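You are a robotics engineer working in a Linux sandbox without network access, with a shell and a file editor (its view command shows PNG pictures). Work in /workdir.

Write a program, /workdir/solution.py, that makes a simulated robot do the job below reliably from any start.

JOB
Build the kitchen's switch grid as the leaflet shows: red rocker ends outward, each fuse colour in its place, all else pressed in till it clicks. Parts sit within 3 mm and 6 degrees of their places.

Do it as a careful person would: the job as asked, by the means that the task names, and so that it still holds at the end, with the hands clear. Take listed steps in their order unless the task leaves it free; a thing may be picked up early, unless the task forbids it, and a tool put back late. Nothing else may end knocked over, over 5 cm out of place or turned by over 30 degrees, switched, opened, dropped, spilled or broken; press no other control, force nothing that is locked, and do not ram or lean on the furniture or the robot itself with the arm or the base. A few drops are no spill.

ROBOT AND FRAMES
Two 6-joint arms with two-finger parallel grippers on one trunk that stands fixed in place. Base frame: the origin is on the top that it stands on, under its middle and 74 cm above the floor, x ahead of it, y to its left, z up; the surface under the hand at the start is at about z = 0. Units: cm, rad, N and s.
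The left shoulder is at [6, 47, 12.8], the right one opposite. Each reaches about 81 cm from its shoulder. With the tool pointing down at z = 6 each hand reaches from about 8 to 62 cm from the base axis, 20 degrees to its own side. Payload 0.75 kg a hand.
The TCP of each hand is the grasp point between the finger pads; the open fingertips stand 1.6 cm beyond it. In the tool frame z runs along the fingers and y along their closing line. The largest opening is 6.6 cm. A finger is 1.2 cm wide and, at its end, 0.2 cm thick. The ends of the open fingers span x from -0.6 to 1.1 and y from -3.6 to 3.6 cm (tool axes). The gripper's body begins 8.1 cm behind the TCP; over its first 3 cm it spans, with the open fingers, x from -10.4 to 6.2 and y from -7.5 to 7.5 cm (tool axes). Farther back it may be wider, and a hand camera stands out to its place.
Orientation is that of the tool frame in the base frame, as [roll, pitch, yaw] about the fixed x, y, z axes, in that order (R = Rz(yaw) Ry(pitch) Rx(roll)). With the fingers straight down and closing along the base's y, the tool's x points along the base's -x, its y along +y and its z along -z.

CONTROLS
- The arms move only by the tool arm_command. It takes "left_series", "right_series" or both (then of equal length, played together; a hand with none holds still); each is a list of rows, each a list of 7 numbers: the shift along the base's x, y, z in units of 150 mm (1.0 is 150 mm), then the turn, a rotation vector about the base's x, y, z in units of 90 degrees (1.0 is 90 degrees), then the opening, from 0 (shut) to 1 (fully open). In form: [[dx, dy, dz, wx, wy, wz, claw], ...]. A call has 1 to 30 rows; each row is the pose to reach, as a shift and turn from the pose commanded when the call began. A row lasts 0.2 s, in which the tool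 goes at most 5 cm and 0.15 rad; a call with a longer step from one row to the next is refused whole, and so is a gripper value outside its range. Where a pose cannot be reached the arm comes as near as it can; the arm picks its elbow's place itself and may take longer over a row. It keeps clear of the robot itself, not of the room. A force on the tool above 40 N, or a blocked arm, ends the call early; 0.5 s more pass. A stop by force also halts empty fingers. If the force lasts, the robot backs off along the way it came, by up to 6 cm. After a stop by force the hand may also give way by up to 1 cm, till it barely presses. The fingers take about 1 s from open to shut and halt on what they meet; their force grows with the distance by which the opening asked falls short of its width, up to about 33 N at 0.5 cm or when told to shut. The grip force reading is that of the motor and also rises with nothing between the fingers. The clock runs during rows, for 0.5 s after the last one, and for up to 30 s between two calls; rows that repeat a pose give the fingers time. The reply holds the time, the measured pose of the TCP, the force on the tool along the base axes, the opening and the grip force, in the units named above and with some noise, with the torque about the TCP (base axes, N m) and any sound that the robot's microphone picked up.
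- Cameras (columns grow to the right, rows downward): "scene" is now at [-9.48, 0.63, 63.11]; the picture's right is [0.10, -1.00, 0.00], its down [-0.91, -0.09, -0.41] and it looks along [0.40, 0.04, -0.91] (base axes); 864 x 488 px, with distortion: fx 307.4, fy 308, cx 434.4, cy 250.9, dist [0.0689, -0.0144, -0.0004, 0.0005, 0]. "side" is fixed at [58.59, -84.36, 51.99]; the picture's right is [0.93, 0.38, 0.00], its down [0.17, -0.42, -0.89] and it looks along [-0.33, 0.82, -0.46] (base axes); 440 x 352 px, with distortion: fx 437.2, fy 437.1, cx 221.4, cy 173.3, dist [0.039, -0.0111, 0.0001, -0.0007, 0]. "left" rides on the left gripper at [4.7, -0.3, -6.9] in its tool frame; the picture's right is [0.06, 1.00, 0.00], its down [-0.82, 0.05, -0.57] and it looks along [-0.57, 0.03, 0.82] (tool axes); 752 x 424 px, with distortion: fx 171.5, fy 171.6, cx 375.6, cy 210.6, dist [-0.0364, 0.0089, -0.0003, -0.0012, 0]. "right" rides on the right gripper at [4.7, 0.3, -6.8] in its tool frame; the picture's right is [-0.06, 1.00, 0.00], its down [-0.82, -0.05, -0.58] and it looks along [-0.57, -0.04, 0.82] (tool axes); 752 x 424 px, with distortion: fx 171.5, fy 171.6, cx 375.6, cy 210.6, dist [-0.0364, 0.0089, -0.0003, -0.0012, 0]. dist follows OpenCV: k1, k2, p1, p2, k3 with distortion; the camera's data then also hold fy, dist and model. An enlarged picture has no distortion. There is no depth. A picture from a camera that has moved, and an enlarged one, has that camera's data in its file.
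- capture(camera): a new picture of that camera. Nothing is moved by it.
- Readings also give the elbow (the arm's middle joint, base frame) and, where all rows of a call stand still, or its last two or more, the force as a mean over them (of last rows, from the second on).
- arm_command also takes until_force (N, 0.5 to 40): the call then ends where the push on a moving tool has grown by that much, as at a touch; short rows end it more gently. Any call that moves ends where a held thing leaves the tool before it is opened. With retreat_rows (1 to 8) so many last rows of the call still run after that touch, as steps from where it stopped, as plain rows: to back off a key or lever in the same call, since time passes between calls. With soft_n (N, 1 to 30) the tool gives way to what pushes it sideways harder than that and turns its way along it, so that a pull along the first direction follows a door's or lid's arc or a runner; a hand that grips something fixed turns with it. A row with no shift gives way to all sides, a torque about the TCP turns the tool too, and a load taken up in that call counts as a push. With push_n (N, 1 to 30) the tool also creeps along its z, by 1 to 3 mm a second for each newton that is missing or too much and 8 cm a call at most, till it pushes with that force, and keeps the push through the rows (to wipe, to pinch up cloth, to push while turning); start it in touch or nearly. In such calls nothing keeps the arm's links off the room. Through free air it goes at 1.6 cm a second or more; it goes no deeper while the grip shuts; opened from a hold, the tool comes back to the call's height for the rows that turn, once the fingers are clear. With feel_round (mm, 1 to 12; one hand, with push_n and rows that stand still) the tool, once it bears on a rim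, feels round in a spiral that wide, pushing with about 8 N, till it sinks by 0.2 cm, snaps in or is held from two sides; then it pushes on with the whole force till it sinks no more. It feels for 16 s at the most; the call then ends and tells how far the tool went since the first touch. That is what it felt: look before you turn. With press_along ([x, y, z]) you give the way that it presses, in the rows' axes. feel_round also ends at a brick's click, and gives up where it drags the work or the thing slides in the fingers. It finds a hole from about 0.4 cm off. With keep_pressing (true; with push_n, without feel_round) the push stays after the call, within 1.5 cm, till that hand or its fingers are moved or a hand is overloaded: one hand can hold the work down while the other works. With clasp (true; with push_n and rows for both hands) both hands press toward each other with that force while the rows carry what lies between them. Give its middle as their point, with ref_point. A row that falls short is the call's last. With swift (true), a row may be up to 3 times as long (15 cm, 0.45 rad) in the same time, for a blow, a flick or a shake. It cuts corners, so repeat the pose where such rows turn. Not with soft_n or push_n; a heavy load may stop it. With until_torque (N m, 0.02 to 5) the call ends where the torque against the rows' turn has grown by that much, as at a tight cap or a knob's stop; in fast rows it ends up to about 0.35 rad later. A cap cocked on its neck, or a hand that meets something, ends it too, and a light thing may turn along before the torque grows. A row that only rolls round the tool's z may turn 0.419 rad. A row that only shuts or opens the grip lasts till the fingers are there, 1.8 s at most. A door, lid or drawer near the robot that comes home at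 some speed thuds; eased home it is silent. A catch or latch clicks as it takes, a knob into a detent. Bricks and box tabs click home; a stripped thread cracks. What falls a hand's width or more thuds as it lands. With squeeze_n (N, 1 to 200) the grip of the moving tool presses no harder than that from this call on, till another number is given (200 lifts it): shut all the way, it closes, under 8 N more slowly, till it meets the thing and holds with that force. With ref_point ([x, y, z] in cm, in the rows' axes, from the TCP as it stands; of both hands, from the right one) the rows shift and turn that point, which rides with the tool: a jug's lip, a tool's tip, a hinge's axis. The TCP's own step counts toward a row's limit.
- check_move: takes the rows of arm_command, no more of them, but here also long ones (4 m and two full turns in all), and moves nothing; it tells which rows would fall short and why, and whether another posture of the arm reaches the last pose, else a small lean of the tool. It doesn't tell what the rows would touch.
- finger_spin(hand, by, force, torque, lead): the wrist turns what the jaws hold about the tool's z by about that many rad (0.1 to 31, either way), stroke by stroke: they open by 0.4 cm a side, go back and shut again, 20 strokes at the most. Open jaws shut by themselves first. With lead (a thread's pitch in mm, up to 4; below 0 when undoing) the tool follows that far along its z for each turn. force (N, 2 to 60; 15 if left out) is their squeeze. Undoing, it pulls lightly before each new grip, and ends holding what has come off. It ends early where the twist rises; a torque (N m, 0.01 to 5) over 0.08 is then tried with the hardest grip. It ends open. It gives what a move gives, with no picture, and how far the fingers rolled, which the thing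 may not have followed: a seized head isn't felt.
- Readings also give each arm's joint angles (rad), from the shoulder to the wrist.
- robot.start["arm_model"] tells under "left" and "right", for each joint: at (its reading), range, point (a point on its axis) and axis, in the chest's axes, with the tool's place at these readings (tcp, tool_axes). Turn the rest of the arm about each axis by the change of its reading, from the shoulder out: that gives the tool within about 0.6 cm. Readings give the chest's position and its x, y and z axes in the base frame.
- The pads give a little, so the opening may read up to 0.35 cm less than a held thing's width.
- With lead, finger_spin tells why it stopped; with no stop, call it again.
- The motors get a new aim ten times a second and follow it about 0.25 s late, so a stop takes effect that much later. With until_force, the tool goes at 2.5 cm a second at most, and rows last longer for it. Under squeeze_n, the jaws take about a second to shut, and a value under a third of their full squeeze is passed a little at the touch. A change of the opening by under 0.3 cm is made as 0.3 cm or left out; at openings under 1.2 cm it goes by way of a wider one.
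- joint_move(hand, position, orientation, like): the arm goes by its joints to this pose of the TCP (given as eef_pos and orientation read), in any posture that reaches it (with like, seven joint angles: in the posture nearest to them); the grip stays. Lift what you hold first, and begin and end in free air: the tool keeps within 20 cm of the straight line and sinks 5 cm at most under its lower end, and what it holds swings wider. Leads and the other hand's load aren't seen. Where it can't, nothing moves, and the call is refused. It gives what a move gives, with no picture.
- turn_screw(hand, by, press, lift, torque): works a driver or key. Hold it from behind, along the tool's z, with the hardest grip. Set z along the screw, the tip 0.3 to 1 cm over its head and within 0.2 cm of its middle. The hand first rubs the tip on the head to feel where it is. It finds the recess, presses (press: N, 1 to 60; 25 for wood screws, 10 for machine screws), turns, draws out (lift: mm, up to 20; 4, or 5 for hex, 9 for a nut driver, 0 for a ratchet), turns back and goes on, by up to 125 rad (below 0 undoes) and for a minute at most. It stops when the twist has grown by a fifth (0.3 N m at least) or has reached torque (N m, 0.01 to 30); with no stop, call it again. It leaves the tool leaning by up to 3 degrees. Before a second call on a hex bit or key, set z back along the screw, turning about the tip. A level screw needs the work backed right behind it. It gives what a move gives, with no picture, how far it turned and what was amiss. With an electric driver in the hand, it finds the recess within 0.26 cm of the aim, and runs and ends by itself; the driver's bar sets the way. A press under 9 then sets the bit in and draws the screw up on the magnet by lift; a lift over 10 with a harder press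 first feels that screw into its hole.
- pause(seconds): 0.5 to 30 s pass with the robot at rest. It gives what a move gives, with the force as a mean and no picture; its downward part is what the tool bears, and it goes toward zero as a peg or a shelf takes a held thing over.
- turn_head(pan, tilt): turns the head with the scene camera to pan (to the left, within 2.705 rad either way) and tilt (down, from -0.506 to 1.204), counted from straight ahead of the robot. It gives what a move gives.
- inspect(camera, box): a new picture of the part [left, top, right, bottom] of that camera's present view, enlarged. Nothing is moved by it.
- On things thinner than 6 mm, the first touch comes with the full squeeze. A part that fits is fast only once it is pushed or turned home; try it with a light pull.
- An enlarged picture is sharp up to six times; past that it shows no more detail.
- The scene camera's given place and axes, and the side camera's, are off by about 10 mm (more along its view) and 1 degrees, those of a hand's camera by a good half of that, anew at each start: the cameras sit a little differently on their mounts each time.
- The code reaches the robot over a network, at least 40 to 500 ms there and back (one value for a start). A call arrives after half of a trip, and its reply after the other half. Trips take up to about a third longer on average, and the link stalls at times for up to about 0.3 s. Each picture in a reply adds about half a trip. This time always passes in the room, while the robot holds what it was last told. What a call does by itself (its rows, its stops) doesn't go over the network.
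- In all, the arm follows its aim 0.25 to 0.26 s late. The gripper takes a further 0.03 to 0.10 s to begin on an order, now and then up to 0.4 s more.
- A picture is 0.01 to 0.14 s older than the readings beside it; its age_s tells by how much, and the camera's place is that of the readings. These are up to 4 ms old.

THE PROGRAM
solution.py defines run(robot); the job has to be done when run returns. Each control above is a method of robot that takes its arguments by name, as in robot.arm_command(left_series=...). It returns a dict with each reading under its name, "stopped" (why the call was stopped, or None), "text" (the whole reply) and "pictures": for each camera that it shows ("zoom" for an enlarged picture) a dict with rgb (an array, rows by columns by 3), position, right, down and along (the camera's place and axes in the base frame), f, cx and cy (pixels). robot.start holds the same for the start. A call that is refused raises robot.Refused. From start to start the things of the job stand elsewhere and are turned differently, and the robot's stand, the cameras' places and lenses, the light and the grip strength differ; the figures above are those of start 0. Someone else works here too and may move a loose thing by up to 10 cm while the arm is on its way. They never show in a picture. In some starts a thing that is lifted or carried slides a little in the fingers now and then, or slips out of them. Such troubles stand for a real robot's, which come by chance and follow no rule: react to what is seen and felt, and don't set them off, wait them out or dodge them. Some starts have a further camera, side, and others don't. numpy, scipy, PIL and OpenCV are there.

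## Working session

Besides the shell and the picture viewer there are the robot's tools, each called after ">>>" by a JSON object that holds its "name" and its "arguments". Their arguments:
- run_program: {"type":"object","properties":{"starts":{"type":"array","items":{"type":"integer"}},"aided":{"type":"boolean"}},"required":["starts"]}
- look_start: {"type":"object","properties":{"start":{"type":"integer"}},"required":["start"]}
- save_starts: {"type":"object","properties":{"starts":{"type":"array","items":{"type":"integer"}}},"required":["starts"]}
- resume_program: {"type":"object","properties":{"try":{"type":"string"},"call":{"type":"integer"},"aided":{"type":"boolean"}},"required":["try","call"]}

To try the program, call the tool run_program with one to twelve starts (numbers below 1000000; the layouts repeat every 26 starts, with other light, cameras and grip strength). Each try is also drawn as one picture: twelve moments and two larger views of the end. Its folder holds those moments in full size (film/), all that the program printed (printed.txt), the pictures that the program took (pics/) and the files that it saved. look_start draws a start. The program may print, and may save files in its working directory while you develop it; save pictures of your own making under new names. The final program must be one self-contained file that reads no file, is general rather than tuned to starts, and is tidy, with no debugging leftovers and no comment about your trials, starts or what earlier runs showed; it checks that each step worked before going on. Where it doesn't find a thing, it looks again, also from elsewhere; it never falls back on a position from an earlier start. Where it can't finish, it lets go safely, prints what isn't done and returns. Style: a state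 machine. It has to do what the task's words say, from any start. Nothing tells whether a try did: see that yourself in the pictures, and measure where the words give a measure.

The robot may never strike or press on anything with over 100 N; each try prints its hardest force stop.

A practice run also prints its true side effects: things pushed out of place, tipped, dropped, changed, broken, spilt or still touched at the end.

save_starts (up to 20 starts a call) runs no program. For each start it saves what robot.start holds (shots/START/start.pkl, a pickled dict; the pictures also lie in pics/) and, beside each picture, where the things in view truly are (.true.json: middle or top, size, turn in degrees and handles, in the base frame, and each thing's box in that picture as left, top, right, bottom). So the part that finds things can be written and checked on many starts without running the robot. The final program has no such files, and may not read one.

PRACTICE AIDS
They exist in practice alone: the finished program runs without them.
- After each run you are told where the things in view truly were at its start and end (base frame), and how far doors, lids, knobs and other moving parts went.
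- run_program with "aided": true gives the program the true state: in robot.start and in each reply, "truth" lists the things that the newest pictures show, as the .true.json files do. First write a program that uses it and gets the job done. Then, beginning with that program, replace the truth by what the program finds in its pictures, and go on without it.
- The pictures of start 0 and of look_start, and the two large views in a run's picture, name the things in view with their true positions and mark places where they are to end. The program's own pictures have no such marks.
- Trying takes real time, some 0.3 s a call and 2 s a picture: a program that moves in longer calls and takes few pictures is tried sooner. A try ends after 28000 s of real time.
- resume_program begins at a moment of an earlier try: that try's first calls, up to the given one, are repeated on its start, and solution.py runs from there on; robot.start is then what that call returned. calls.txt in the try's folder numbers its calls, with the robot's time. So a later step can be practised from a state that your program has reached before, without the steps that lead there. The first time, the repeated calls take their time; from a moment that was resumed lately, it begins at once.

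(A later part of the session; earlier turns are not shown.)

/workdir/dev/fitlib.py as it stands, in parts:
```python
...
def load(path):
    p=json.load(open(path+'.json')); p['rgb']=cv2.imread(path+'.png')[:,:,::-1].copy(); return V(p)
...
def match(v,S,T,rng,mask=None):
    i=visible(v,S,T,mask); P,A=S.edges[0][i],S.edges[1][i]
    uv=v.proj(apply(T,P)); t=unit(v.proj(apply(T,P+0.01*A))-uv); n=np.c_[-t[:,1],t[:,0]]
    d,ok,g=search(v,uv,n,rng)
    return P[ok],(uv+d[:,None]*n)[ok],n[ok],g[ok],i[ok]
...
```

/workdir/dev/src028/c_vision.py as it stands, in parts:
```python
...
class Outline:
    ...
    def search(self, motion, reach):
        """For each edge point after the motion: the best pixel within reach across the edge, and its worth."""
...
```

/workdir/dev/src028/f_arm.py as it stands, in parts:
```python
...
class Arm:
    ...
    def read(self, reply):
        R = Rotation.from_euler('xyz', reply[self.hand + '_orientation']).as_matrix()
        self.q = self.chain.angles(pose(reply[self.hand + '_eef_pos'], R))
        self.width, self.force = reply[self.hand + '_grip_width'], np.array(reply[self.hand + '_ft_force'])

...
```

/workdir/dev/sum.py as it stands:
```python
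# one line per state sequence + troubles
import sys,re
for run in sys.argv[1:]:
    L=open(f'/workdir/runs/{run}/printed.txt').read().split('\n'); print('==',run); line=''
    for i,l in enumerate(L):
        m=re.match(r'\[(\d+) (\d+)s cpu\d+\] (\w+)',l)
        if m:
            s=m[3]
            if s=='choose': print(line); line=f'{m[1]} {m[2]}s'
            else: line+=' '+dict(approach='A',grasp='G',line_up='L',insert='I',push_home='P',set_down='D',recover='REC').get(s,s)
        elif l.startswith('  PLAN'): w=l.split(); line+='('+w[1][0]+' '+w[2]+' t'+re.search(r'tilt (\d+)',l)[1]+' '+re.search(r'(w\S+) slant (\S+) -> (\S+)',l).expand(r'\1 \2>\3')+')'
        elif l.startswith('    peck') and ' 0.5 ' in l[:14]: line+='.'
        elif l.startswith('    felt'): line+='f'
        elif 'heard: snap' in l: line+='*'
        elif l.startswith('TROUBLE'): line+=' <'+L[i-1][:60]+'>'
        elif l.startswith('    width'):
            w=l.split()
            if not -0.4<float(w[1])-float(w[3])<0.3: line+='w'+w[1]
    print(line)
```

```bash
cd /workdir; cat src/f_arm.py
```

```text
# ---------------------------------------------------------------- one arm with its camera

SHORT = 'out of reach'


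class Trouble(Exception):
    """A step did not work out."""


def camera_pose(picture):
    axes = np.array([picture['right'], picture['down'], picture['along']]).T
    return pose(picture['position'], Rotation.from_matrix(axes).as_matrix())


def enlarge(robot, camera, whole, direction, f):
    """An enlarged picture of about this focal length, centred on a direction in the camera's axes."""
    size = np.array(whole['rgb'].shape[1::-1])
    half = size / 2 * min(whole['f'] / f, 1)
    middle = np.clip(whole['f'] * direction[:2] / max(direction[2], 0.1) + (whole['cx'], whole['cy']), half, size - half)
    return robot.inspect(camera=camera, box=[int(v) for v in (*(middle - half), *(middle + half))])['pictures']['zoom']


class Calibration:
    """A Kalman filter from joint readings to the true pose of the finger tips.

    It holds the joints' offsets, their yield under the hand's weight, their play, and nudges of base and tip."""

    TIP = pose((0.35, 0, 1.6))
    SPREAD = np.array([[0.02, 0.015, 0.015, 0.04, 0.04, 0.04], [1e-4, 0.006, 0.006, 0.012, 0.012, 1e-4],
                       [0.002, 0.002, 0.002, 0.004, 0.004, 0.004], [1.5, 1.5, 0.2, 0.003, 0.003, 0.003],
                       [0.25, 0.1, 0.15, 0.012, 0.012, 0.012]])
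    NOISE = np.array([0.02, 0.02, 0.02, 0.0015, 0.0015, 0.0015])

    def __init__(self, chain):
        self.chain = chain
        self.values = np.zeros((5, 6))
        self.covariance = np.diag(self.SPREAD.ravel() ** 2)

    def offsets(self, q):
        return self.values[0] + self.values[1] * self.chain.levers(q) + self.values[2]

    def tip(self, q):
        return nudged(np.eye(4), self.values[3]) @ self.chain.tool(q + self.offsets(q)) @ nudged(self.TIP, self.values[4])

    def rough_angles(self, tips):
        tools = inv(nudged(np.eye(4), self.values[3])) @ tips @ inv(nudged(self.TIP, self.values[4]))
        return self.chain.angles(tools) - self.values[0]

    def angles(self, tip):
        q = self.rough_angles(tip)
        return q + self.values[0] - self.offsets(q)

    def travelled(self, angle):
        """What was learnt about the play fades as the joints turn."""
        kept = np.ones((5, 6))
        kept[2] = np.exp(-0.05 - angle / 0.6)
        self.values *= kept
        kept = kept.ravel()
        self.covariance = self.covariance * np.outer(kept, kept) + np.diag((1 - kept ** 2) * self.SPREAD.ravel() ** 2)
        self.covariance[[18, 19], [18, 19]] += angle * 0.015 ** 2

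    def slopes(self, q, point):
        tip = self.tip(q)
        J = self.chain.jacobian(q + self.offsets(q), point - self.values[3, :3])
        base, hand = (np.block([[R, np.cross(R.T, point - origin).T], [np.zeros((3, 3)), R]])
                      for R, origin in ((np.eye(3), self.values[3, :3]), (tip[:3, :3], tip[:3, 3])))
        return np.hstack([J, J * self.chain.levers(q), J, base, hand])

    def doubt(self, q, point):
        H = self.slopes(q, point)
        return H @ self.covariance @ H.T

    def learn(self, q, mount, seen, information):
        """Takes in where a picture shows the camera to be."""
        information = information - information @ np.linalg.solve(information + np.diag(self.NOISE ** -2), information)
        start = self.values.copy()
        for _ in range(2):
            H = self.slopes(q, seen[:3, 3])
            gain = self.covariance @ H.T @ np.linalg.solve(information @ H @ self.covariance @ H.T + np.eye(6), information)
            miss = offset(seen, self.tip(q) @ mount) + H @ (self.values - start).ravel()
            self.values = start + (gain @ miss).reshape(5, 6)
        self.covariance = self.covariance - gain @ H @ self.covariance
        self.covariance = (self.covariance + self.covariance.T) / 2


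class Arm:
    """Moves the finger tips to poses in the world, allowing for the sag, friction and softness of the joints."""

    SAG = np.array([0, -0.007, -0.002, 0, -0.002, 0])
    SAG_BY_LEVER = np.array([0, 0.007, 0.0045, 0.016, 0.026, 0])
    FRICTION = np.array([0.005, 0.0088, 0.0078, 0.0026, 0.002, 0.0045])
    STIFFNESS = np.array([6500, 18500, 19000, 5000, 4500, 900])    # N cm per rad
    FULL_OPENING = 6.68
    FAST, CARRYING, CALM, SLOW = (8.0, 0.28), (5.0, 0.2), (3.0, 0.09), (0.8, 0.04)    # cm and rad a row

    def __init__(self, robot, hand):
        self.robot, self.hand, self.side = robot, hand, 1 if hand == 'left' else -1
        self.chain = Chain(robot.start['arm_model'][hand], np.array(robot.start['chest position']))
        self.calibration = Calibration(self.chain)
        self.read(robot.start)
        self.whole = robot.start['pictures'][hand]
        self.lens = inv(self.chain.tool(self.q)) @ camera_pose(self.whole)
        self.mount = inv(Calibration.TIP) @ self.lens
        self.cast = colour_cast(self.whole['rgb'])
        self.claw, self.held, self.clicked = 1.0, None, False
        self.forget_aim()

    @property
    def tip(self):
        return self.calibration.tip(self.q)

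    def read(self, reply):
        R = Rotation.from_euler('xyz', reply[self.hand + '_orientation']).as_matrix()
        self.q = self.chain.angles(pose(reply[self.hand + '_eef_pos'], R))
        self.width, self.force = reply[self.hand + '_grip_width'], np.array(reply[self.hand + '_ft_force'])

    def sag(self, q):
        return self.SAG + self.SAG_BY_LEVER * self.chain.levers(q)

    def yielding(self, q, force):
        return self.chain.jacobian(q, apply(self.chain.tool(q), Calibration.TIP[:3, 3]))[:3].T @ force / self.STIFFNESS

    def forget_aim(self):
        """The commanded pose is not reported, so it is estimated: here anew, and after each free move better."""
        self.aim = self.q + self.sag(self.q) + self.yielding(self.q, -self.force)
        self.aim_variance = np.full(6, 0.02 ** 2)

    def observe_aim(self, before):
        step = self.q - before
        lag = self.aim - self.q - self.sag(self.q)
        moved = np.abs(step) > 0.004
        miss = lag - np.where(moved, self.FRICTION * np.sign(step), np.clip(lag, -1.2 * self.FRICTION, 1.2 * self.FRICTION))
        self.aim_variance += (0.002 * min(np.abs(step).max(), 1.5)) ** 2 + 1e-7
        gain = np.where(moved | (miss != 0), self.aim_variance / (self.aim_variance + 0.003 ** 2), 0)
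        self.aim = self.aim - gain * miss
        self.aim_variance *= 1 - gain

    def can_reach(self, tips, margin=0.0):
        """Which tip poses keep the joints off their limits, the elbow bent, the wrist out of line and the arm off the mast."""
        q = self.calibration.rough_angles(tips)
        inside = (q > self.chain.limits[:, 0] + 0.08 + margin) & (q < self.chain.limits[:, 1] - 0.08 - margin)
        wrist = backed(tips, self.chain.hand + 1.6)[..., :2, 3] - self.chain.shoulder[:2]
        mast = MAST.middle[:2] - self.chain.shoulder[:2]
        nearest = wrist * np.clip(wrist @ mast / (wrist * wrist).sum(-1), 0, 1)[..., None]
        clear = np.linalg.norm(nearest - mast, axis=-1) > 12 + 20 * margin
        bent = (q[..., 2] > 0.25 + 2 * margin) & (q[..., 4] > 0.35 + margin)
        return inside.all(-1) & bent & (np.abs(q[..., 5]) < 2.9 - margin) & clear

    def stretch(self, a, b, pace):
        """Tool poses, one a row, from one set of joint angles to another; on a short way the tool keeps to a straight line."""
        start, end = self.chain.tool(a), self.chain.tool(b)
        (distance, angle), swift = gap(start, end), pace > self.CALM
        for count in itertools.count(max(1, int(distance / pace[0]), int(np.abs(b - a).max() / 0.3))):
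            shares = np.arange(count + 1) / count
            shares = shares * shares * (3 - 2 * shares) if swift else shares
            if distance < 22 and angle < (0.1 if swift else 0.5):
                way = [nudged(start, share * offset(end, start)) for share in shares]
            else:
                way = [self.chain.tool(a + share * (b - a)) for share in shares]
            if (np.array([gap(u, v) for u, v in zip(way, way[1:])]) < 1.45 * np.array(pace)).all():
                return way[1:]

    def move(self, *steps, pace=CALM, force=None, touching=False, hold=0):
        """Goes through steps, each a pose of the tips or an opening in cm; force is the push meant at the poses."""
        rows, aim, q, before, swift = [], self.aim, self.q, self.q, pace > self.CALM
        for step in steps:
            if np.ndim(step):
                goal = self.calibration.angles(step)
                target = goal + self.sag(goal) + self.FRICTION * np.tanh((goal - q) / 0.003)
                target += 0 if force is None else self.yielding(goal, force)
                target = np.where((np.abs(goal - q) < 0.0015) & (np.abs(target - aim) < self.FRICTION), aim, target)
                rows += [(T, self.claw) for T in self.stretch(aim, target, pace)]
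                aim, q = target, goal
            else:
                self.claw = min(step / self.FULL_OPENING, 1.0)
                rows.append((self.chain.tool(aim), self.claw))
        rows += rows[-1:] * (hold + swift)
        try:
            self.play(rows, swift)
        finally:
            self.calibration.travelled(np.abs(self.q - before).max())
        if force is None and not touching:
            self.observe_aim(before)

    def correct(self, goal):
        """Goes to a pose again after friction has left the tips off it."""
        self.aim_variance += 0.004 ** 2
        self.move(goal)

    def settle(self, goal, tolerance):
        self.move(goal)
        for _ in range(2):
            if gap(self.tip, goal)[0] > tolerance:
                self.correct(goal)

    def command(self, series, **options):
        """Plays rows, listens for a part that clicks in or pops out, and tells what hindered the move, if anything."""
        reply = self.robot.arm_command(**{self.hand + '_series': series}, **options)
        self.read(reply)
        sounds = str(reply.get('heard'))
        self.clicked = (self.clicked or 'snap' in sounds or 'click' in sounds) and 'pop' not in sounds
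        if options.get('feel_round') or any(word in reply['text'] for word in ('heard', 'short', 'stopped')): print('   TEXT', ' | '.join(l for l in reply['text'].split('\n') if not l.startswith(('left', 'right', 'chest', 'head', 'time')))[:300])  # dev
        return reply['stopped'] or (SHORT if SHORT in reply['text'] else None)

    def play(self, rows, swift):
        while rows:
            start = self.chain.tool(self.aim)
            steps = [offset(T, start) for T, _ in rows[:30]]
            count = next((k for k, step in enumerate(steps) if np.linalg.norm(step[3:]) > 3.05), len(steps))
            count = next((k for k in range(1, count) if np.linalg.norm(steps[k][3:] - steps[k - 1][3:]) > 1), count)
            hindrance = self.command([[*(step[:3] / 15).tolist(), *(step[3:] / (np.pi / 2)).tolist(), float(claw)]
                                    for step, (_, claw) in zip(steps[:count], rows)], swift=swift)
            self.aim, rows = self.chain.angles(rows[count - 1][0]), rows[count:]
            if hindrance and (hindrance != SHORT or gap(self.chain.tool(self.q), self.chain.tool(self.aim))[0] > 2.0):
                self.forget_aim()
                raise Trouble(f'the {self.hand} arm was hindered: {hindrance}')
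            if hindrance:
                self.aim_variance += 0.02 ** 2

    def feel_round(self, reach_mm, push):
        """Rubs what is held round on a rim till it sinks in."""
        self.command([[0, 0, 0, 0, 0, 0, float(self.claw)]] * 2, feel_round=reach_mm, push_n=push, press_along=[0, 0, -1])
        self.forget_aim()

    def look(self, point=(0, 0, 3), zoom=2.0):
        """A view from the hand's camera, centred on a point in the tip frame."""
        picture = enlarge(self.robot, self.hand, self.whole, apply(inv(self.mount), point), zoom * self.whole['f'])
        self.q = self.chain.angles(camera_pose(picture) @ inv(self.lens))
        if self.cast is None:
            self.cast = colour_cast(picture['rgb'])
        view = View(picture, self.tip @ self.mount, np.ones(3) if self.cast is None else self.cast)
        view.q = self.q
        return view

    def in_view(self):
        """The fingers and what they hold, as (shape, pose) pairs in the camera's frame."""
        placed = [(fingers_shape(round(self.width, 2)), np.eye(4)), *([self.held] if self.held else [])]
        return [(shape, inv(self.mount) @ T) for shape, T in placed]

    def find_fingers(self, views):
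        """Measures how the camera sits on the hand, from the outline of the open fingers near their ends."""
        shape, spread = Shape(fingers_shape(round(self.width, 2)).solids, 0.06), (3, 3, 3, 0.01, 0.01, 0.012)
        shape.edges = [column[shape.edges[0][:, 2] > -3.6] for column in shape.edges]
        shifts = itertools.product(np.linspace(-1.6, 1.6, 4), np.linspace(-1.8, 1.8, 5), np.linspace(-2, 2, 5))
        starts, found = [pose(shift) for shift in shifts], []
        for view in views:
            view.T = self.mount
        for view in views:
            rough = (Fit([view], [(shape, T)], T, (), (20, 12, 6, 3), spread, 200) for T in starts)
            T = max(rough, key=lambda fit: fit.support).T
            found.append([Fit([other], [(shape, T)], T, (), (3, 2, 2), spread) for other in views])
            if np.mean([fit.support for fit in found[-1]]) > 0.55:
                break
        fits = max(found, key=lambda fits: sum(fit.support for fit in fits))
        step = np.median([offset(fit.T, np.eye(4)) for fit in fits], axis=0)
        print('fingers', self.hand, step.round(3), [round(float(np.mean([f.support for f in fs])), 2) for fs in found], np.ptp([f.T[:3, 3] for f in fits], axis=0).round(2))  # dev
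        if np.mean([fit.support for fit in fits]) < 0.35:
            raise Trouble(f'the {self.hand} camera does not show its fingers')
        self.mount = inv(nudged(np.eye(4), step)) @ self.mount
```

```bash
cd /workdir; ls runs/*/log.pkl | wc -l; ls runs/*/log.pkl | sed 's/runs.//; s/.log.pkl//' | tr '\n' ' '; cat > dev/pl1.py <<'E'
# plate release statistics
import sys,pickle,re,glob,numpy as np
from scipy.spatial.transform import Rotation
for f in sorted(glob.glob('/workdir/runs/02[38]_*/log.pkl')+glob.glob('/workdir/runs/022_*/log.pkl')):
    run=f.split('/')[-2]
    P=open(f'/workdir/runs/{run}/printed.txt').read().split('\n')
    try: log=pickle.load(open(f,'rb'))['log']
    except Exception as e: print(run,'?'); continue
    for i,l in enumerate(P):
        m=re.match(r'\[(\d+) \d+s cpu\d+\] lay_plate',l)
        if not m: continue
        plan=[x for x in P[:i] if x.startswith('  PLAN') and 'plate' in x][-1]
        j=next(k for k in range(i+1,len(P)) if P[k].startswith('['))
        e=int(P[j][1:].split()[0]); pecks=[x for x in P[i:j] if 'peck' in x]
        nxt=[re.sub(r'\[.*\] ','',x) for x in P[j:] if x.startswith('[')][:4]
        seat=[x for x in P[j:] if x.startswith('    seat')][:1]
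        rs=[log[k] for k in range(e-3,e)]
        if run[:3]=='022': rs=rs[1:]
        h='left' if 'left_series' in rs[-1]['args'] else 'right'
        p=[np.array(r['reply'][h+'_eef_pos']) for r in rs]
        R=Rotation.from_euler('xyz',rs[0]['reply'][h+'_orientation']).as_matrix()
        tilt=[t['tilt'] for r in rs for t in r['reply'].get('truth') or [] if 'housing' in t['name'] or 'holder' in t['name']]
        print(run[1:3],run[9:],re.search(r'(w\S+) slant (\S+)',plan).expand(r'\1 s\2'),len(pecks),re.sub(r' +',' ',pecks[-1][9:]).split(']')[0].split()[:4],'Fz',[int(r['reply'][h+'_ft_force'][2]) for r in rs],'across %.2f rise %.2f'%((p[1]-p[0])@R[:,1],p[1][2]-p[0][2]),'w',[r['reply'][h+'_grip_width'] for r in rs],'tilt',max(tilt,default=0),nxt[1:2],re.sub(r' +',' ',seat[0][9:44]) if seat else '')
E
python dev/pl1.py 2>&1 | sed "s/'//g"
```

```text
55
006_start1 006_start2 006_start3 006_start4 006_start5 006_start6 008_start0 008_start7 009_start11 009_start9 010_start1 010_start9 011_start0 011_start1 011_start11 011_start9 012_start28 012_start29 012_start30 012_start31 012_start32 012_start33 012_start34 012_start36 012_start38 012_start39 012_start40 012_start41 013_start42 013_start43 013_start44 013_start45 013_start46 013_start47 013_start48 013_start49 013_start50 013_start51 020_start78 024_start125 025_start104 026_start115 027_start76 028_start126 028_start127 028_start128 028_start129 028_start130 028_start131 028_start132 028_start133 028_start134 028_start136 028_start137 028_start138 28 126 w2.1 s0 1 [[, 0.6, -0.1, -2.1] Fz [9, -8, -10] across -0.37 rise 0.11 w [2.01, 2.73, 4.33] tilt 9 [recover] sup 0.15 q0.68 [-0.5 1.6 8.6 -0. 
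28 127 w2.1 s6 1 [[-0.1, 0.1, -0.8, 0.3] Fz [6, -1, -1] across 0.03 rise 1.57 w [2.01, 2.71, 4.3] tilt 1 [press] sup 0.60 q1.20 [-0. -0.2 1.5 0.1
28 128 w2.1 s20 1 [[-0.2, -1.3, -2.7, -0.] Fz [6, -7, -8] across -0.22 rise 0.01 w [1.99, 2.72, 4.41] tilt 11 [rub] sup 0.21 q0.67 [-0.8 0.6 5.6 0.6
28 129 w3.4 s0 1 [[-0.8, -0.4, 0.7, 0.4] Fz [12, -2, -2] across -0.21 rise 0.73 w [3.28, 3.98, 5.6] tilt 0 [press] sup 0.57 q1.19 [-0.2 0.9 2. 0.1
28 130 w3.4 s0 1 [[-0.4, -0.7, 0.3, 0.] Fz [13, -2, -2] across -0.06 rise 0.62 w [3.3, 3.99, 5.58] tilt 1 [rub] sup 0.41 q1.05 [-0.7 -1.5 9.2 0.3
28 131 w3.4 s13 3 [[, 0.8, 0.3, -0.1] Fz [6, -2, -2] across -0.01 rise 0.43 w [3.3, 5.6, 5.6] tilt 0 [press] sup 0.50 q1.13 [ 0.3 0.1 1.7 -0.4
28 132 w3.4 s0 2 [[, 0.2, -0.7, 1.3] Fz [9, -1, -3] across 0.17 rise 0.46 w [3.3, 4.0, 5.59] tilt 0 [press] sup 0.59 q1.22 [ 0.6 -0.1 2.1 -0.1
28 133 w3.4 s0 3 [[, 2.6, 2.5, 3.9] Fz [12, -2, -1] across 0.09 rise 0.99 w [3.3, 5.6, 5.6] tilt 0 [rub] sup 0.31 q0.94 [-0.5 -1.8 3.1 0.2
28 134 w3.4 s6 1 [[, 0.5, -0.2, -0.9] Fz [8, 0, -2] across 0.01 rise 1.07 w [3.29, 3.98, 5.59] tilt 0 [press] sup 0.60 q1.20 [-0.5 -0.6 1.5 -0.1
28 136 w3.4 s0 1 [[, 0.6, -0.5, 0.3] Fz [12, -1, -1] across -0.06 rise 0.77 w [3.29, 3.98, 5.59] tilt 1 [press] sup 0.45 q1.04 [-0.1 -0.2 1.3 1.1
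28 137 w3.4 s0 1 [[-0.2, -0.4, 0.5, -0.1] Fz [10, -1, -1] across -0.05 rise 0.61 w [3.28, 3.98, 5.6] tilt 0 [press] sup 0.57 q1.19 [-0.5 0.1 1.3 0.5
28 138 w3.4 s13 1 [[, 0.7, 0., 0.8] Fz [12, -1, -1] across -0.10 rise 0.51 w [3.3, 3.98, 5.59] tilt 0 [press] sup 0.58 q1.22 [-0.1 0.5 1.3 -0. 
```

```bash
cd /workdir; cat > dev/pl2.py <<'E'
import sys,re,glob
rows=[]
for f in sorted(glob.glob('/workdir/runs/0[12][6-9238]_*/printed.txt')):
    run=f.split('/')[-2]; P=open(f).read().split('\n')
    for i,l in enumerate(P):
        if not re.match(r'\[(\d+) \d+s cpu\d+\] lay_plate',l): continue
        plan=[x for x in P[:i] if x.startswith('  PLAN') and 'plate' in x][-1]
        j=next(k for k in range(i+1,len(P)) if P[k].startswith('['))
        pecks=[re.findall(r'-?\d+\.\d*',x) for x in P[i:j] if 'peck' in x]
        nxt=[re.sub(r'\[.*\] ','',x) for x in P[j:] if x.startswith('[')][1:3]
        seat=[x for x in P[j:] if x.startswith('    seat')][:1]
        hs=[x for x in P[j:] if x.startswith('    housing')][:1]
        rows.append(' '.join(map(str,(re.search(r'(w\S+) slant (\S+)',plan).expand(r'\1 s\2'),run[1:3],run[9:],len(pecks),pecks[-1][:3],pecks[-1][-1],nxt[0],re.sub(r' +',' ',seat[0][9:50]).split(']')[0] if seat else ''))).replace("'",''))
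print('\n'.join(sorted(rows)))
E
python dev/pl2.py
```

```text
Traceback (most recent call last):
  File "/workdir/dev/pl2.py", line 13, in <module>
    rows.append(' '.join(map(str,(re.search(r'(w\S+) slant (\S+)',plan).expand(r'\1 s\2'),run[1:3],run[9:],len(pecks),pecks[-1][:3],pecks[-1][-1],nxt[0],re.sub(r' +',' ',seat[0][9:50]).split(']')[0] if seat else ''))).replace("'",''))
                                                                                                                      ~~~~~^^^^
IndexError: list index out of range
```

```bash
cd /workdir; sed -i 's/^        rows.append/        if pecks and nxt: rows.append/' dev/pl2.py; python dev/pl2.py
```

```text
w2.1 s-13 18 66 1 [0.5, 0.7, -1.7] 1.9 recover sup 0.04 q0.17 [ 0.2 -0.1 1.1 -0. -0.2 
w2.1 s-13 18 66 3 [0.2, 0., -0.9] 5.9 choose sup 0.53 q1.17 [-0.1 -1.3 8.5 0.1 0.7 
w2.1 s-13 19 92 1 [-0.2, 0.2, -0.1] 2.8 press sup 0.65 q1.27 [-0.1 0.2 1.6 0.2 0.2 
w2.1 s-13 23 118 3 [0.3, -0.1, -0.6] 9.4 press sup 0.66 q1.30 [ 0.3 -0.5 1.5 0. 0.1 
w2.1 s-14 23 125 4 [-0.6, 0.7, -1.] 10.8 recover sup 0.14 q0.67 [ 0. -0. 0.6 -0.4 0.1 
w2.1 s0 16 67 3 [0., -0.6, -2.] 8.4 press sup 0.67 q1.28 [-0.8 0. 0.8 -0.1 0.1 
w2.1 s0 19 74 1 [0.3, -0., -1.9] 7.7 press sup 0.50 q1.03 [-0.6 -0.4 1.4 0.1 -0.3 
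w2.1 s0 22 119 1 [0.5, -0., 0.4] 7. press sup 0.55 q1.16 [-0.1 -0.3 1.4 0.3 -0.2 
w2.1 s0 23 114 1 [0.6, -0.6, -0.4] 8.3 press sup 0.60 q1.21 [-0.3 -0.5 1.3 0.2 -0.2 
w2.1 s0 28 126 1 [0.6, -0.1, -2.1] 9.8 recover sup 0.15 q0.68 [-0.5 1.6 8.6 -0. -0.5 
w2.1 s20 19 76 3 [0.2, -0.2, -0.3] 6. choose sup 0.39 q0.92 [-0. -0.4 9.1 0. -0.2 
w2.1 s20 28 128 1 [-0.2, -1.3, -2.7] 6.9 rub sup 0.21 q0.67 [-0.8 0.6 5.6 0.6 0.1 
w2.1 s6 16 68 4 [0.4, -0.2, -0.5] 6.6 press sup 0.47 q1.06 [ 0.8 -0.4 1. -0.2 -0.4 
w2.1 s6 28 127 1 [-0.1, 0.1, -0.8] 6.2 press sup 0.60 q1.20 [-0. -0.2 1.5 0.1 -0.2 
w2.1 s7 19 75 1 [0.2, 0.4, -0.9] 6.1 press sup 0.54 q1.04 [0.7 0.1 0.7 0.4 0.1 0.2
w2.1 s7 22 120 1 [0.1, -0.1, -1.4] 4.4 press sup 0.47 q1.03 [-0.7 -0.1 1.1 -0.2 -0.2 
w2.5 s14 23 122 1 [0.8, -0.4, -1.1] 8.6 press sup 0.58 q1.17 [0.8 0.4 1.3 0.2 0.8 0.2
w3.4 s-21 19 73 1 [-0.8, 0.1, -1.6] 10.7 press sup 0.56 q1.21 [-0.5 0.2 2.1 -0. -0. 
w3.4 s-4 23 104 1 [0., -0.5, 0.7] 11.3 choose sup 0.49 q1.14 [-2.1 0. 9. -0.5 0.6 
w3.4 s-7 22 112 4 [0.5, 0.2, 0.5] 10.5 press sup 0.58 q1.21 [ 0.3 -0.1 1.4 -0.2 -0.4 
w3.4 s0 16 57 3 [0.2, 0.2, -0.1] 11.4 press sup 0.52 q1.15 [-0.7 0.7 1.6 -0.4 -0.4 
w3.4 s0 16 63 1 [-0.3, -0.7, 0.4] 12.5 choose sup 0.42 q1.09 [-0. 0. 8.4 -0.4 0.2 
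w3.4 s0 16 63 1 [-0.4, 0., -1.6] 11.2 press sup 0.52 q1.18 [-0.4 1.6 2.1 -0.4 0.8 
w3.4 s0 17 55 1 [0.6, 0.1, -3.1] 10.6 press sup 0.55 q1.13 [ 0.1 0.2 1.3 -0.3 -1.4 
w3.4 s0 17 65 1 [-0.7, 0.3, 0.4] 13.9 press sup 0.53 q1.15 [-0.7 -0.1 2.5 -0.1 0.3 
w3.4 s0 18 69 2 [-0.5, 0.3, -0.] 10.3 press sup 0.61 q1.27 [-0.2 -1. 1.8 0.5 0.8 
w3.4 s0 19 72 3 [-0.6, -0.4, -0.2] 11.7 press sup 0.53 q1.18 [-0.8 0.4 2.3 -0.6 -0.5 
w3.4 s0 19 76 1 [0.1, 0., -2.2] 5.9 press sup 0.59 q1.11 [-0.7 0. 1.9 -0.1 -0.2 
w3.4 s0 19 77 1 [-0.8, 0.1, -0.8] 7.4 press sup 0.56 q1.22 [ 0.4 0.2 1.3 -0. 0.3 
w3.4 s0 19 78 1 [0.3, 0.1, 2.] 12.4 press sup 0.56 q1.18 [-0.3 0.4 0.7 -0.5 0.1 
w3.4 s0 19 84 5 [0.5, -0.2, -0.9] 10.3 press sup 0.58 q1.20 [ 0.7 -0.2 1.8 0.9 0.3 
w3.4 s0 19 85 5 [-0.1, 0.7, 1.3] 11.9 press sup 0.60 q1.17 [-0.3 -0.6 1.1 0.6 -0.4 
w3.4 s0 19 88 1 [0.1, -0., -1.] 11.2 press sup 0.55 q1.11 [-0.6 -0.3 0.8 0.7 -0.3 
w3.4 s0 22 106 4 [-0.7, -0.3, -1.6] 6.8 press sup 0.58 q1.23 [ 0.4 0.1 1.8 -0.1 0.6 
w3.4 s0 22 107 5 [0.1, -0.9, 0.5] 11.7 press sup 0.54 q1.19 [-0.1 0.6 2. -0.4 -0.1 
w3.4 s0 22 109 4 [-0., 0.8, -0.6] 10.8 recover sup 0.06 q0.55 [ 0.1 -0.7 10.2 -0.6 -0.3 
w3.4 s0 22 115 1 [0.1, -0.6, 1.1] 13.4 choose sup 0.42 q1.09 [ 0.5 -0.1 10.5 -0. -0.4 
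w3.4 s0 22 115 3 [-0., 0.8, 0.8] 11.8 press sup 0.24 q0.86 [ 1.1 -0.6 0.3 -0.8 0.6 
w3.4 s0 22 116 1 [0.3, 0.5, 1.2] 9.9 recover sup 0.19 q0.88 [ 0.6 -0.1 -1.2 -0.7 -0.1 
w3.4 s0 22 121 1 [-0.3, -0.2, 0.3] 12.2 press sup 0.56 q1.19 [-0. -0.1 1.5 0.2 0.3 
w3.4 s0 23 104 3 [-0.2, 0.6, 0.] 11.7 press sup 0.65 q1.27 [ 0. -0.1 1.3 0.4 -0.1 
w3.4 s0 23 110 2 [0.1, -0.2, -0.3] 10.9 press sup 0.54 q1.20 [ 0.7 0.2 1.1 -0.8 0.3 
w3.4 s0 23 111 1 [-0.8, -0.2, 0.2] 13.3 press sup 0.53 q1.11 [ 0.3 0.2 0.9 0.5 -0.1 
w3.4 s0 23 124 3 [0.8, -0.2, 0.9] 10.5 press sup 0.55 q1.18 [-0.6 0.2 1.7 0. -0.3 
w3.4 s0 23 135 3 [0.5, 0.1, 0.2] 8.1 press sup 0.46 q1.05 [-0. -0.9 2.5 1. -0.3 
w3.4 s0 23 141 3 [-0.7, -0.4, -0.1] 8.1 press sup 0.51 q1.17 [ 0.3 -0.4 0.9 0.4 -0.1 
w3.4 s0 28 129 1 [-0.8, -0.4, 0.7] 12.3 press sup 0.57 q1.19 [-0.2 0.9 2. 0.1 -0.6 
w3.4 s0 28 130 1 [-0.4, -0.7, 0.3] 13.1 rub sup 0.41 q1.05 [-0.7 -1.5 9.2 0.3 -0.5 
w3.4 s0 28 132 2 [0.2, -0.7, 1.3] 9.6 press sup 0.59 q1.22 [ 0.6 -0.1 2.1 -0.1 0.7 
w3.4 s0 28 133 3 [2.6, 2.5, 3.9] 12.8 rub sup 0.31 q0.94 [-0.5 -1.8 3.1 0.2 0.9 
w3.4 s0 28 136 1 [0.6, -0.5, 0.3] 12.4 press sup 0.45 q1.04 [-0.1 -0.2 1.3 1.1 -0. 
w3.4 s0 28 137 1 [-0.2, -0.4, 0.5] 10.5 press sup 0.57 q1.19 [-0.5 0.1 1.3 0.5 -0.4 
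w3.4 s1 18 71 6 [0.9, 0.2, -1.7] 4.4 press sup 0.52 q1.12 [ 0.5 1.1 1.3 0.4 -0. 
w3.4 s13 28 131 3 [0.8, 0.3, -0.1] 6.1 press sup 0.50 q1.13 [ 0.3 0.1 1.7 -0.4 0.9 
w3.4 s13 28 138 1 [0.7, 0., 0.8] 12.8 press sup 0.58 q1.22 [-0.1 0.5 1.3 -0. 0.1 
w3.4 s14 19 79 2 [0.6, -0., -0.6] 7.4 press sup 0.57 q1.17 [-0.5 0.5 0.9 -0.2 -1. 
w3.4 s14 23 105 3 [0.6, 0.4, 0.5] 11.3 press sup 0.55 q1.18 [ 0.7 -0.3 1.6 0.1 -0. 
w3.4 s6 17 61 1 [0.6, -0.2, -2.2] 5.7 press sup 0.56 q1.15 [-0. -0.1 0.9 -0. -0.1 
w3.4 s6 17 65 4 [-0.3, 0.2, 0.6] 11.8 choose sup 0.41 q1.05 [-0.3 0.1 9.7 -0.1 0.3 
w3.4 s6 18 70 1 [0.5, -0.4, -3.2] 8.4 press sup 0.42 q1.04 [-1.2 -0.2 2.2 1.1 -0. 
w3.4 s6 19 73 1 [-0.4, -0.2, 0.3] 10.8 choose sup 0.33 q1.01 [-0.7 -0.7 9.2 -0.3 -0. 
w3.4 s6 22 108 1 [-0.2, -0.3, -1.8] 4.6 press sup 0.54 q1.13 [ 0.7 -0.3 1.3 -0.4 0.1 
w3.4 s6 22 113 1 [-0.4, 0.3, -1.7] 6.1 press sup 0.59 q1.20 [-0.3 -0.4 1.2 -0.2 -0.3 
w3.4 s6 28 134 1 [0.5, -0.2, -0.9] 8.1 press sup 0.60 q1.20 [-0.5 -0.6 1.5 -0.1 -0.3 
w3.4 s7 17 56 1 [-0.4, -0.3, 0.2] 9.9 press sup 0.29 q0.92 [ 0.7 -0.3 4.4 3.1 -0.6 
w3.4 s7 22 117 5 [-0.2, -0.8, -0.4] 10.7 press sup 0.65 q1.29 [-0.2 -0.7 2.1 0.2 -0.3 
w3.4 s7 23 125 4 [-0., -0.8, -0.2] 6.9 choose sup 0.40 q1.07 [ 0.8 -1.1 8.8 0.2 -0.3 
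```

```bash
cd /workdir; awk '/^\[365 /,/^\[469 /' runs/028_start129/printed.txt | grep -v orient | cut -c1-150 | head -150; grep fingers runs/028_start129/printed.txt
```

```text
[365 733s cpu169] choose
[365 733s cpu170] approach
  PLAN right brown fuse [ 21.8 -45.    1.8] tilt 0 w1.4 slant -14 -> -14 seat [33.1 -2.6  7.6] cost 1.2
    variants [('brown fuse', 4.9), ('red fuse', -0.06), ('black fuse', -0.75)]
    examine 1 brown fuse q1.34 sup0.72 spill0.05 tilt 0 True rise -0.00 [-6.1  9.1 12.   0.1  0.   0.1]
  PLAN right brown fuse [ 21.2 -44.1   3. ] tilt 0 w1.4 slant -20 -> -21 seat [33.1 -2.6  7.6] cost 1.7
[368 738s cpu171] grasp
    landed [ 0.  -0.5 -0.   0.   0.4  0.3] [ 0.9 -1.   1.4]
    width 1.29 of 1.40 [ 0.1 -0.4  1.   0.   0.4  0.3]
[371 744s cpu171] line_up
    outside [ 21. -44.   4.] 14 [[21.0, -44.0, 8.0], [32.0, -30.0, 15.0]]
    housing [ 1.  -1.3  0.1 -0.  -0.1  0.2]
    hold sup 0.48 (0.48) n 44 [ 0.4 -0.  -0.2 -0.  -0.1  0. ]
    over [-2.4  0.4 -1.6 -0.1 -0.2  0. ]
    housing [-0.1  0.   0.1  0.  -0.1 -0. ]
    hold sup 0.23 (0.31) n 95 [ 0.1  0.2  0.7  0.   9.2 -0.1]
    over [-1.2 -3.4 -4.1  9.2  0.5 -0.2]
    housing [-0.1  0.  -0.  -0.  -0.1 -0. ]
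    hold sup 0.43 (0.43) n 90 [-0.2 -0.  -0.2  0.  -2.8 -0. ]
    over [-0.4 -3.2 -1.5 -3.1 -0.1  0.2]
    housing [ 0.2 -0.  -0.   0.  -0.1  0. ]
    hold sup 0.40 (0.40) n 89 [ 0.1 -0.1 -0.   0.  -0.  -0. ]
    over [-0.4 -1.4 -4.6 -0.3  0.1 -0.1]
[379 755s cpu173] insert
    peck 0.5 [-1.3 -1.  -1.4] [-1.1 -1.5 13.7]
    peck 0.5 [ 1.7  0.5 -0.1] [ 0.3 -0.6 13.5]
    peck 0.5 [ 1.6 -0.1 -0.1] [ 1.3 -0.1 14.1]
[385 764s cpu173] line_up
    housing [ 0.1 -0.1  0.   0.  -0.1  0. ]
    hold sup 0.37 (0.37) n 90 [-0.2 -0.   0.1  0.2  0.2  0.1]
    over [ 0.5 -1.4 -5.8  0.1  0.4 -0.1]
    housing [-0.1 -0.1  0.   0.  -0.1  0. ]
    hold sup 0.34 (0.34) n 90 [ 0.   0.  -0.   0.   0.1 -0. ]
    over [ 2.  -2.5 -3.3 -0.1 -0.  -0.3]
    housing [-0.2  0.1  0.1  0.  -0.  -0. ]
    hold sup 0.39 (0.39) n 89 [ 0.1  0.1 -0.2 -0.3 -0.2  0. ]
    over [ 1.8 -2.1 -1.9 -0.5 -0.1 -0.2]
    housing [ 0.3  0.  -0.   0.  -0.1 -0. ]
    hold sup 0.33 (0.33) n 93 [ 0.1 -0.1  0.2  0.2  1.5 -0. ]
    over [ 0.3  0.4 -1.   1.5  0.4  0.1]
[393 773s cpu176] insert
    peck 0.5 [-0.5 -0.1 -2. ] [-3.7 -5.3  5.9]
    peck 0.95 [-0.6  0.8 -1.8] [-0.6 -1.3 14.9]
    peck 0.5 [1.6 0.5 0. ] [-0.4  0.7 12.7]
    peck 0.5 [-0.5 -0.9 -1.9] [ 1.8  0.9 10.4]
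    peck 0.95 [-0.5 -0.6 -1.9] [-0.6 -1.8 15.3]
[401 784s cpu176] line_up
    housing [-0.1 -0.3  0.1 -0.  -0.   0. ]
    hold sup 0.35 (0.35) n 90 [-0.   0.1 -0.4  0.  -1.6  0. ]
    over [ 1.  -0.8  0.9 -1.6 -0.  -0. ]
    housing [ 0.2  0.1 -0.   0.  -0.1 -0. ]
    hold sup 0.42 (0.42) n 90 [ 0.  -0.1 -0.  -0.1  0.  -0.1]
    over [ 0.5 -1.9 -4.6 -0.3  0.2 -0.1]
[405 788s cpu177] insert
    peck 0.5 [-0.9 -1.4 -1.2] [-0.5 -1.7 13.5]
    peck 0.5 [ 2.1  1.7 -0.2] [ 0.8 -1.2 13.3]
    peck 0.5 [-0.6 -1.9 -1. ] [ 0.8  0.4 10.3]
   TEXT the right tool went since the first touch: [-0.09, 0.0, -0.05]
    felt [ 3.4  4.1 -0.5] [5.7 7.4 9.3]
[413 817s cpu178] line_up
    housing [-0.1  0.   0.1 -0.  -0.   0. ]
    hold sup 0.33 (0.33) n 89 [-0.2  0.1  0.7 -0.1 -0.   0.1]
    over [ 6.9  6.2  9.5  3.  -1.7 -0.3]
    housing [ 0.  -0.1 -0.1  0.  -0.1 -0. ]
    hold sup 0.22 (0.22) n 95 [ 0.4 -0.2 -0.  -0.   3.  -0. ]
    over [-2.2 -0.5 -4.1  2.4  0.4  0.3]
    housing [-0.1 -0.1 -0.   0.  -0.1 -0. ]
    hold sup 0.41 (0.41) n 90 [-0.4  0.  -0.8  0.  -2.8 -0.1]
    over [ 0.4 -1.8 -2.  -3.1 -0.   0.3]
    housing [ 0.1  0.1  0.1  0.  -0.1  0. ]
    hold sup 0.27 (0.27) n 95 [ 0.2  0.   1.1 -0.1  2.9  0.2]
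    over [ 0.8 -0.6 -6.2  2.1  0.2 -0.2]
[421 826s cpu180] insert
    peck 0.5 [-0.3 -0.3 -3.2] [-3.5 -6.1  3.9]
    peck 0.95 [-0.2  0.7 -3.4] [ 0.1 -0.4 14.5]
    peck 0.5 [-0.4  0.1 -3.3] [0.9 0.7 9.4]
    peck 0.95 [-0.3  0.2 -3.4] [-0.9 -1.7 14.2]
    peck 0.5 [-1.  -0.4 -2.9] [ 1.5  2.1 10.5]
    peck 0.95 [-0.4  0.8 -3.4] [-2.4 -0.7 14.4]
   TEXT the right tool went since the first touch: [-0.31, -0.76, -0.09]
    felt [-0.8 -3.4 -2. ] [-3.3 -4.4  9.3]
[432 858s cpu180] line_up
    housing [ 0.1 -0.1  0.   0.  -0.   0. ]
    hold sup 0.30 (0.30) n 91 [-0.6  0.2 -0.6 -0.1 -2.5 -0.1]
    over [-4.9 -1.9 -2.  -3.4  0.3  0.7]
    housing [ 0.1  0.2  0.   0.  -0.1  0. ]
    hold sup 0.20 (0.20) n 95 [ 0.9 -0.2  0.3  0.1  2.4 -0. ]
    over [-4.  -0.7 -4.5  2.   0.9  0.4]
    housing [ 0.1 -0.2 -0.  -0.  -0.1 -0. ]
    hold sup 0.37 (0.37) n 90 [-0.6  0.1 -0.7 -0.2 -2.8  0.1]
    over [ 1.7 -4.  -0.7 -2.9 -0.3 -0.1]
    housing [-0.1  0.3  0.   0.  -0.1 -0. ]
    hold sup 0.45 (0.45) n 89 [-0.  -0.   0.7  0.1 -0.4 -0.1]
    over [ 1.2 -2.  -5.9 -1.1  0.2 -0.2]
[440 866s cpu182] insert
    peck 0.5 [-0.2 -2.  -2.6] [1.7 2.3 6.5]
    peck 0.5 [-0.5  0.6 -3.4] [ 0.4 -0.4  8.6]
    peck 0.95 [-0.3  0.8 -3.4] [-0.7 -0.7 13.8]
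    peck 0.5 [-1.1 -0.1 -3. ] [0.4 0.1 7.5]
    peck 0.95 [-0.9  0.4 -3.1] [-0.5 -1.6 12.2]
   TEXT the right tool went since the first touch: [0.04, -0.04, -0.31]
    felt [ 3.3  3.2 -4.5] [-1.5 -2.9 10.2]
[450 897s cpu183] line_up
    housing [-0.1 -0.2  0.1  0.  -0.1  0. ]
    hold sup 0.27 (0.27) n 95 [-0.3  0.1 -0.4  0.   2.3  0. ]
    over [ 2.8  0.9  4.4  3.  -0.3 -0.2]
    housing [-0.2  0.1 -0.1  0.  -0.1 -0.1]
    hold sup 0.26 (0.17) n 97 [-0.4 -0.  -3.5 -0.1  0.4 -0.1]
    over [-1.8 -2.4 -5.2 -0.4  0.7  0.7]
    housing [ 0.1  0.1  0.   0.  -0.1  0. ]
    hold sup 0.25 (0.25) n 97 [ 0.  -0.1  0.1  0.1 -0.1  0. ]
    over [-1.6 -2.  -5.3 -0.8  0.4  0.2]
[456 904s cpu185] insert
    peck 0.5 [-1.6  1.  -2.3] [ 0.1 -0.6 10.5]
    peck 0.5 [-0.2  1.  -2.4] [ 2.   1.8 10.3]
    peck 0.95 [-0.1  2.6 -3.3] [-2.  -0.4 14. ]
    peck 0.5 [ 0.6 -4.9 -8.5] [1.8 1.1 1.8]
[462 913s cpu185] push_home
    push 7 [ 2.4 -1.2  6.4  0.5 -0.3 -0.2] [ 0.4 -1.6 20.2] 1.32
[464 916s cpu185] line_up
[464 916s cpu185] replan
  PLAN right brown fuse [ 21.2 -44.1   3. ] tilt 0 w1.4 slant -12 -> -12 spot [ 13.  -28.    2.6] cost 2.3
[464 916s cpu185] set_down
    hold sup 0.32 (0.11) n 67 [-1.1  0.2 -1.1  0.  -9.4 -0.1]
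    down [-0.6 -0.6 -3.8 -0.3 -0.1 -0.1] [-1.2  1.3  2.1]
[469 926s cpu186] choose
fingers right [ 0.344  0.328 -0.044 -0.001 -0.002 -0.007] [0.72] [0.   0.01 0.01]
fingers left [ 0.76   0.228 -0.906  0.006 -0.005 -0.005] [0.63] [0.01 0.   0.  ]
```

```bash
cd /workdir; python dev/sum.py 028_start130 028_start131 028_start132 028_start133 028_start134 028_start136 028_start137 028_start138 028_start127 2>&1 | cut -c1-200 | grep -v -E '^[0-9]+ [0-9]+s A\([^)]*\) G (D|L I\.+ P\*|L I\.+ P check_seat)$'
```

```text
== 028_start130
 begin calibrate
31 82s A(l grommet t0 w2.6 0>0) G L I... L I. P*
57 114s A(l grommet t88 w2.6 -39>49) look_closer A(l grommet t90 w2.6 -41>49) G D
134 237s A(l switch t86 w4.6 -35>56) G D replan(l switch t85 w4.6 -34>56) D
253 415s A(r holder t57 w2.5 36>-21) look_closer A(r holder t57 w2.5 36>-21) G L I. P*
279 457s A(r holder t0 w2.5 0>0)(r holder t0 w2.5 0>0) G L I. P*
371 592s A(r black t86 w2.0 -37>49) look_closer A(r black t86 w2.0 -37>49) G D
445 709s A(r plate t0 w3.4 0>0) G L lay_plate check_seat rubf check_seat press*
480 756s
== 028_start131
 begin calibrate
67 178s A(r grommet t90 w2.6 -41>49) look_closer A(r grommet t90 w2.6 -41>49) G D replan(r grommet t90 w2.6 -20>-19) D replan(r grommet t90 w2.6 -40>50) D
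247 526s A(r holder t0 w2.5 7>7) look_closer <look_closer: the holder is not where it was> REC
341 705s A(r brown t179 w2.0 -40>49)(r brown t85 w2.0 -36>49) G D replan(r brown t85 w2.0 -36>49) D
371 762s search
424 857s A(r plate t0 w3.4 13>14) G L lay_plate check_seat press*
454 909s
== 028_start132
 begin calibrate
362 572s A(r plate t0 w3.4 0>0) G L lay_plate check_seat press*
390 610s
== 028_start133
 begin calibrate
336 587s A(r black t0 w2.0 0>0) A(r black t85 w2.0 -36>49) G D
363 631s A(r plate t0 w3.4 0>0) G L lay_plate check_seat rubf check_seat rubf check_seat press*
406 721s
== 028_start134
 begin calibrate
48 113s A(l grommet t74 w2.6 60>-14) look_closer A(l grommet t70 w2.6 56>-14) G L I... P*
141 274s A(l switch t86 w4.6 -23>63) look_closer <look_closer: the switch is not where it was> REC
435 788s A(r plate t0 w3.4 6>7) G L lay_plate check_seat press*
461 832s
== 028_start136
 begin calibrate
143 250s A(l switch t0 w3.4 7>7) G L I... L I. P*
279 422s A(r brown t0 w2.0 7>7)(r brown t0 w2.0 13>14) G L I. P check_seat
332 485s A(r plate t0 w3.4 0>0) G L lay_plate check_seat press*
357 518s
== 028_start137
 begin calibrate
31 87s A(l grommet t127 w2.6 20>-28) look_closer A(l grommet t18 w2.6 -18>0) G L I.*. P
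60 150s A(l grommet t180 w2.6 -39>49)(l grommet t179 w2.6 -39>49) G D
73 180s A(r grommet t90 w2.6 48>-42) look_closer A(r grommet t90 w2.6 48>-42) G D
125 272s A(l switch t53 w3.4 -46>7) A(l switch t53 w4.6 -25>27) G D
270 532s A(r holder t0 w2.5 0>0) G L <line_up: the right arm was hindered: stopped in row 7 (right> REC
392 757s A(l holder t0 w2.5 0>0)(l holder t0 w2.5 6>7) G L I. P*
422 803s A(r red t0 w2.0 0>0) G L I... L I. P check_seat
489 904s A(r plate t0 w3.4 0>0) G L lay_plate check_seat press*
516 945s
== 028_start138
 begin calibrate
164 306s A(r holder t85 w4.6 -29>56) G D replan(r holder t85 w4.6 -29>56) D replan(r holder t85 w4.6 -29>56) D
178 331s A(l holder t0 w2.5 0>0)(l holder t0 w2.5 -6>-7) G L <line_up: the left arm was hindered: stopped in row 8 (left h> REC
341 614s A(r plate t0 w3.4 13>14) G L lay_plate check_seat press*
365 659s
== 028_start127
 begin calibrate
61 154s A(l grommet t90 w2.6 -41>49) look_closer A(l grommet t90 w2.6 -41>49) G D
76 185s A(l grommet t0 w2.6 0>0) G L replan(l grommet t0 w2.6 -20>-20) L I.. P*
411 729s A(r plate t0 w2.1 6>7) G L lay_plate check_seat press*
441 774s
```

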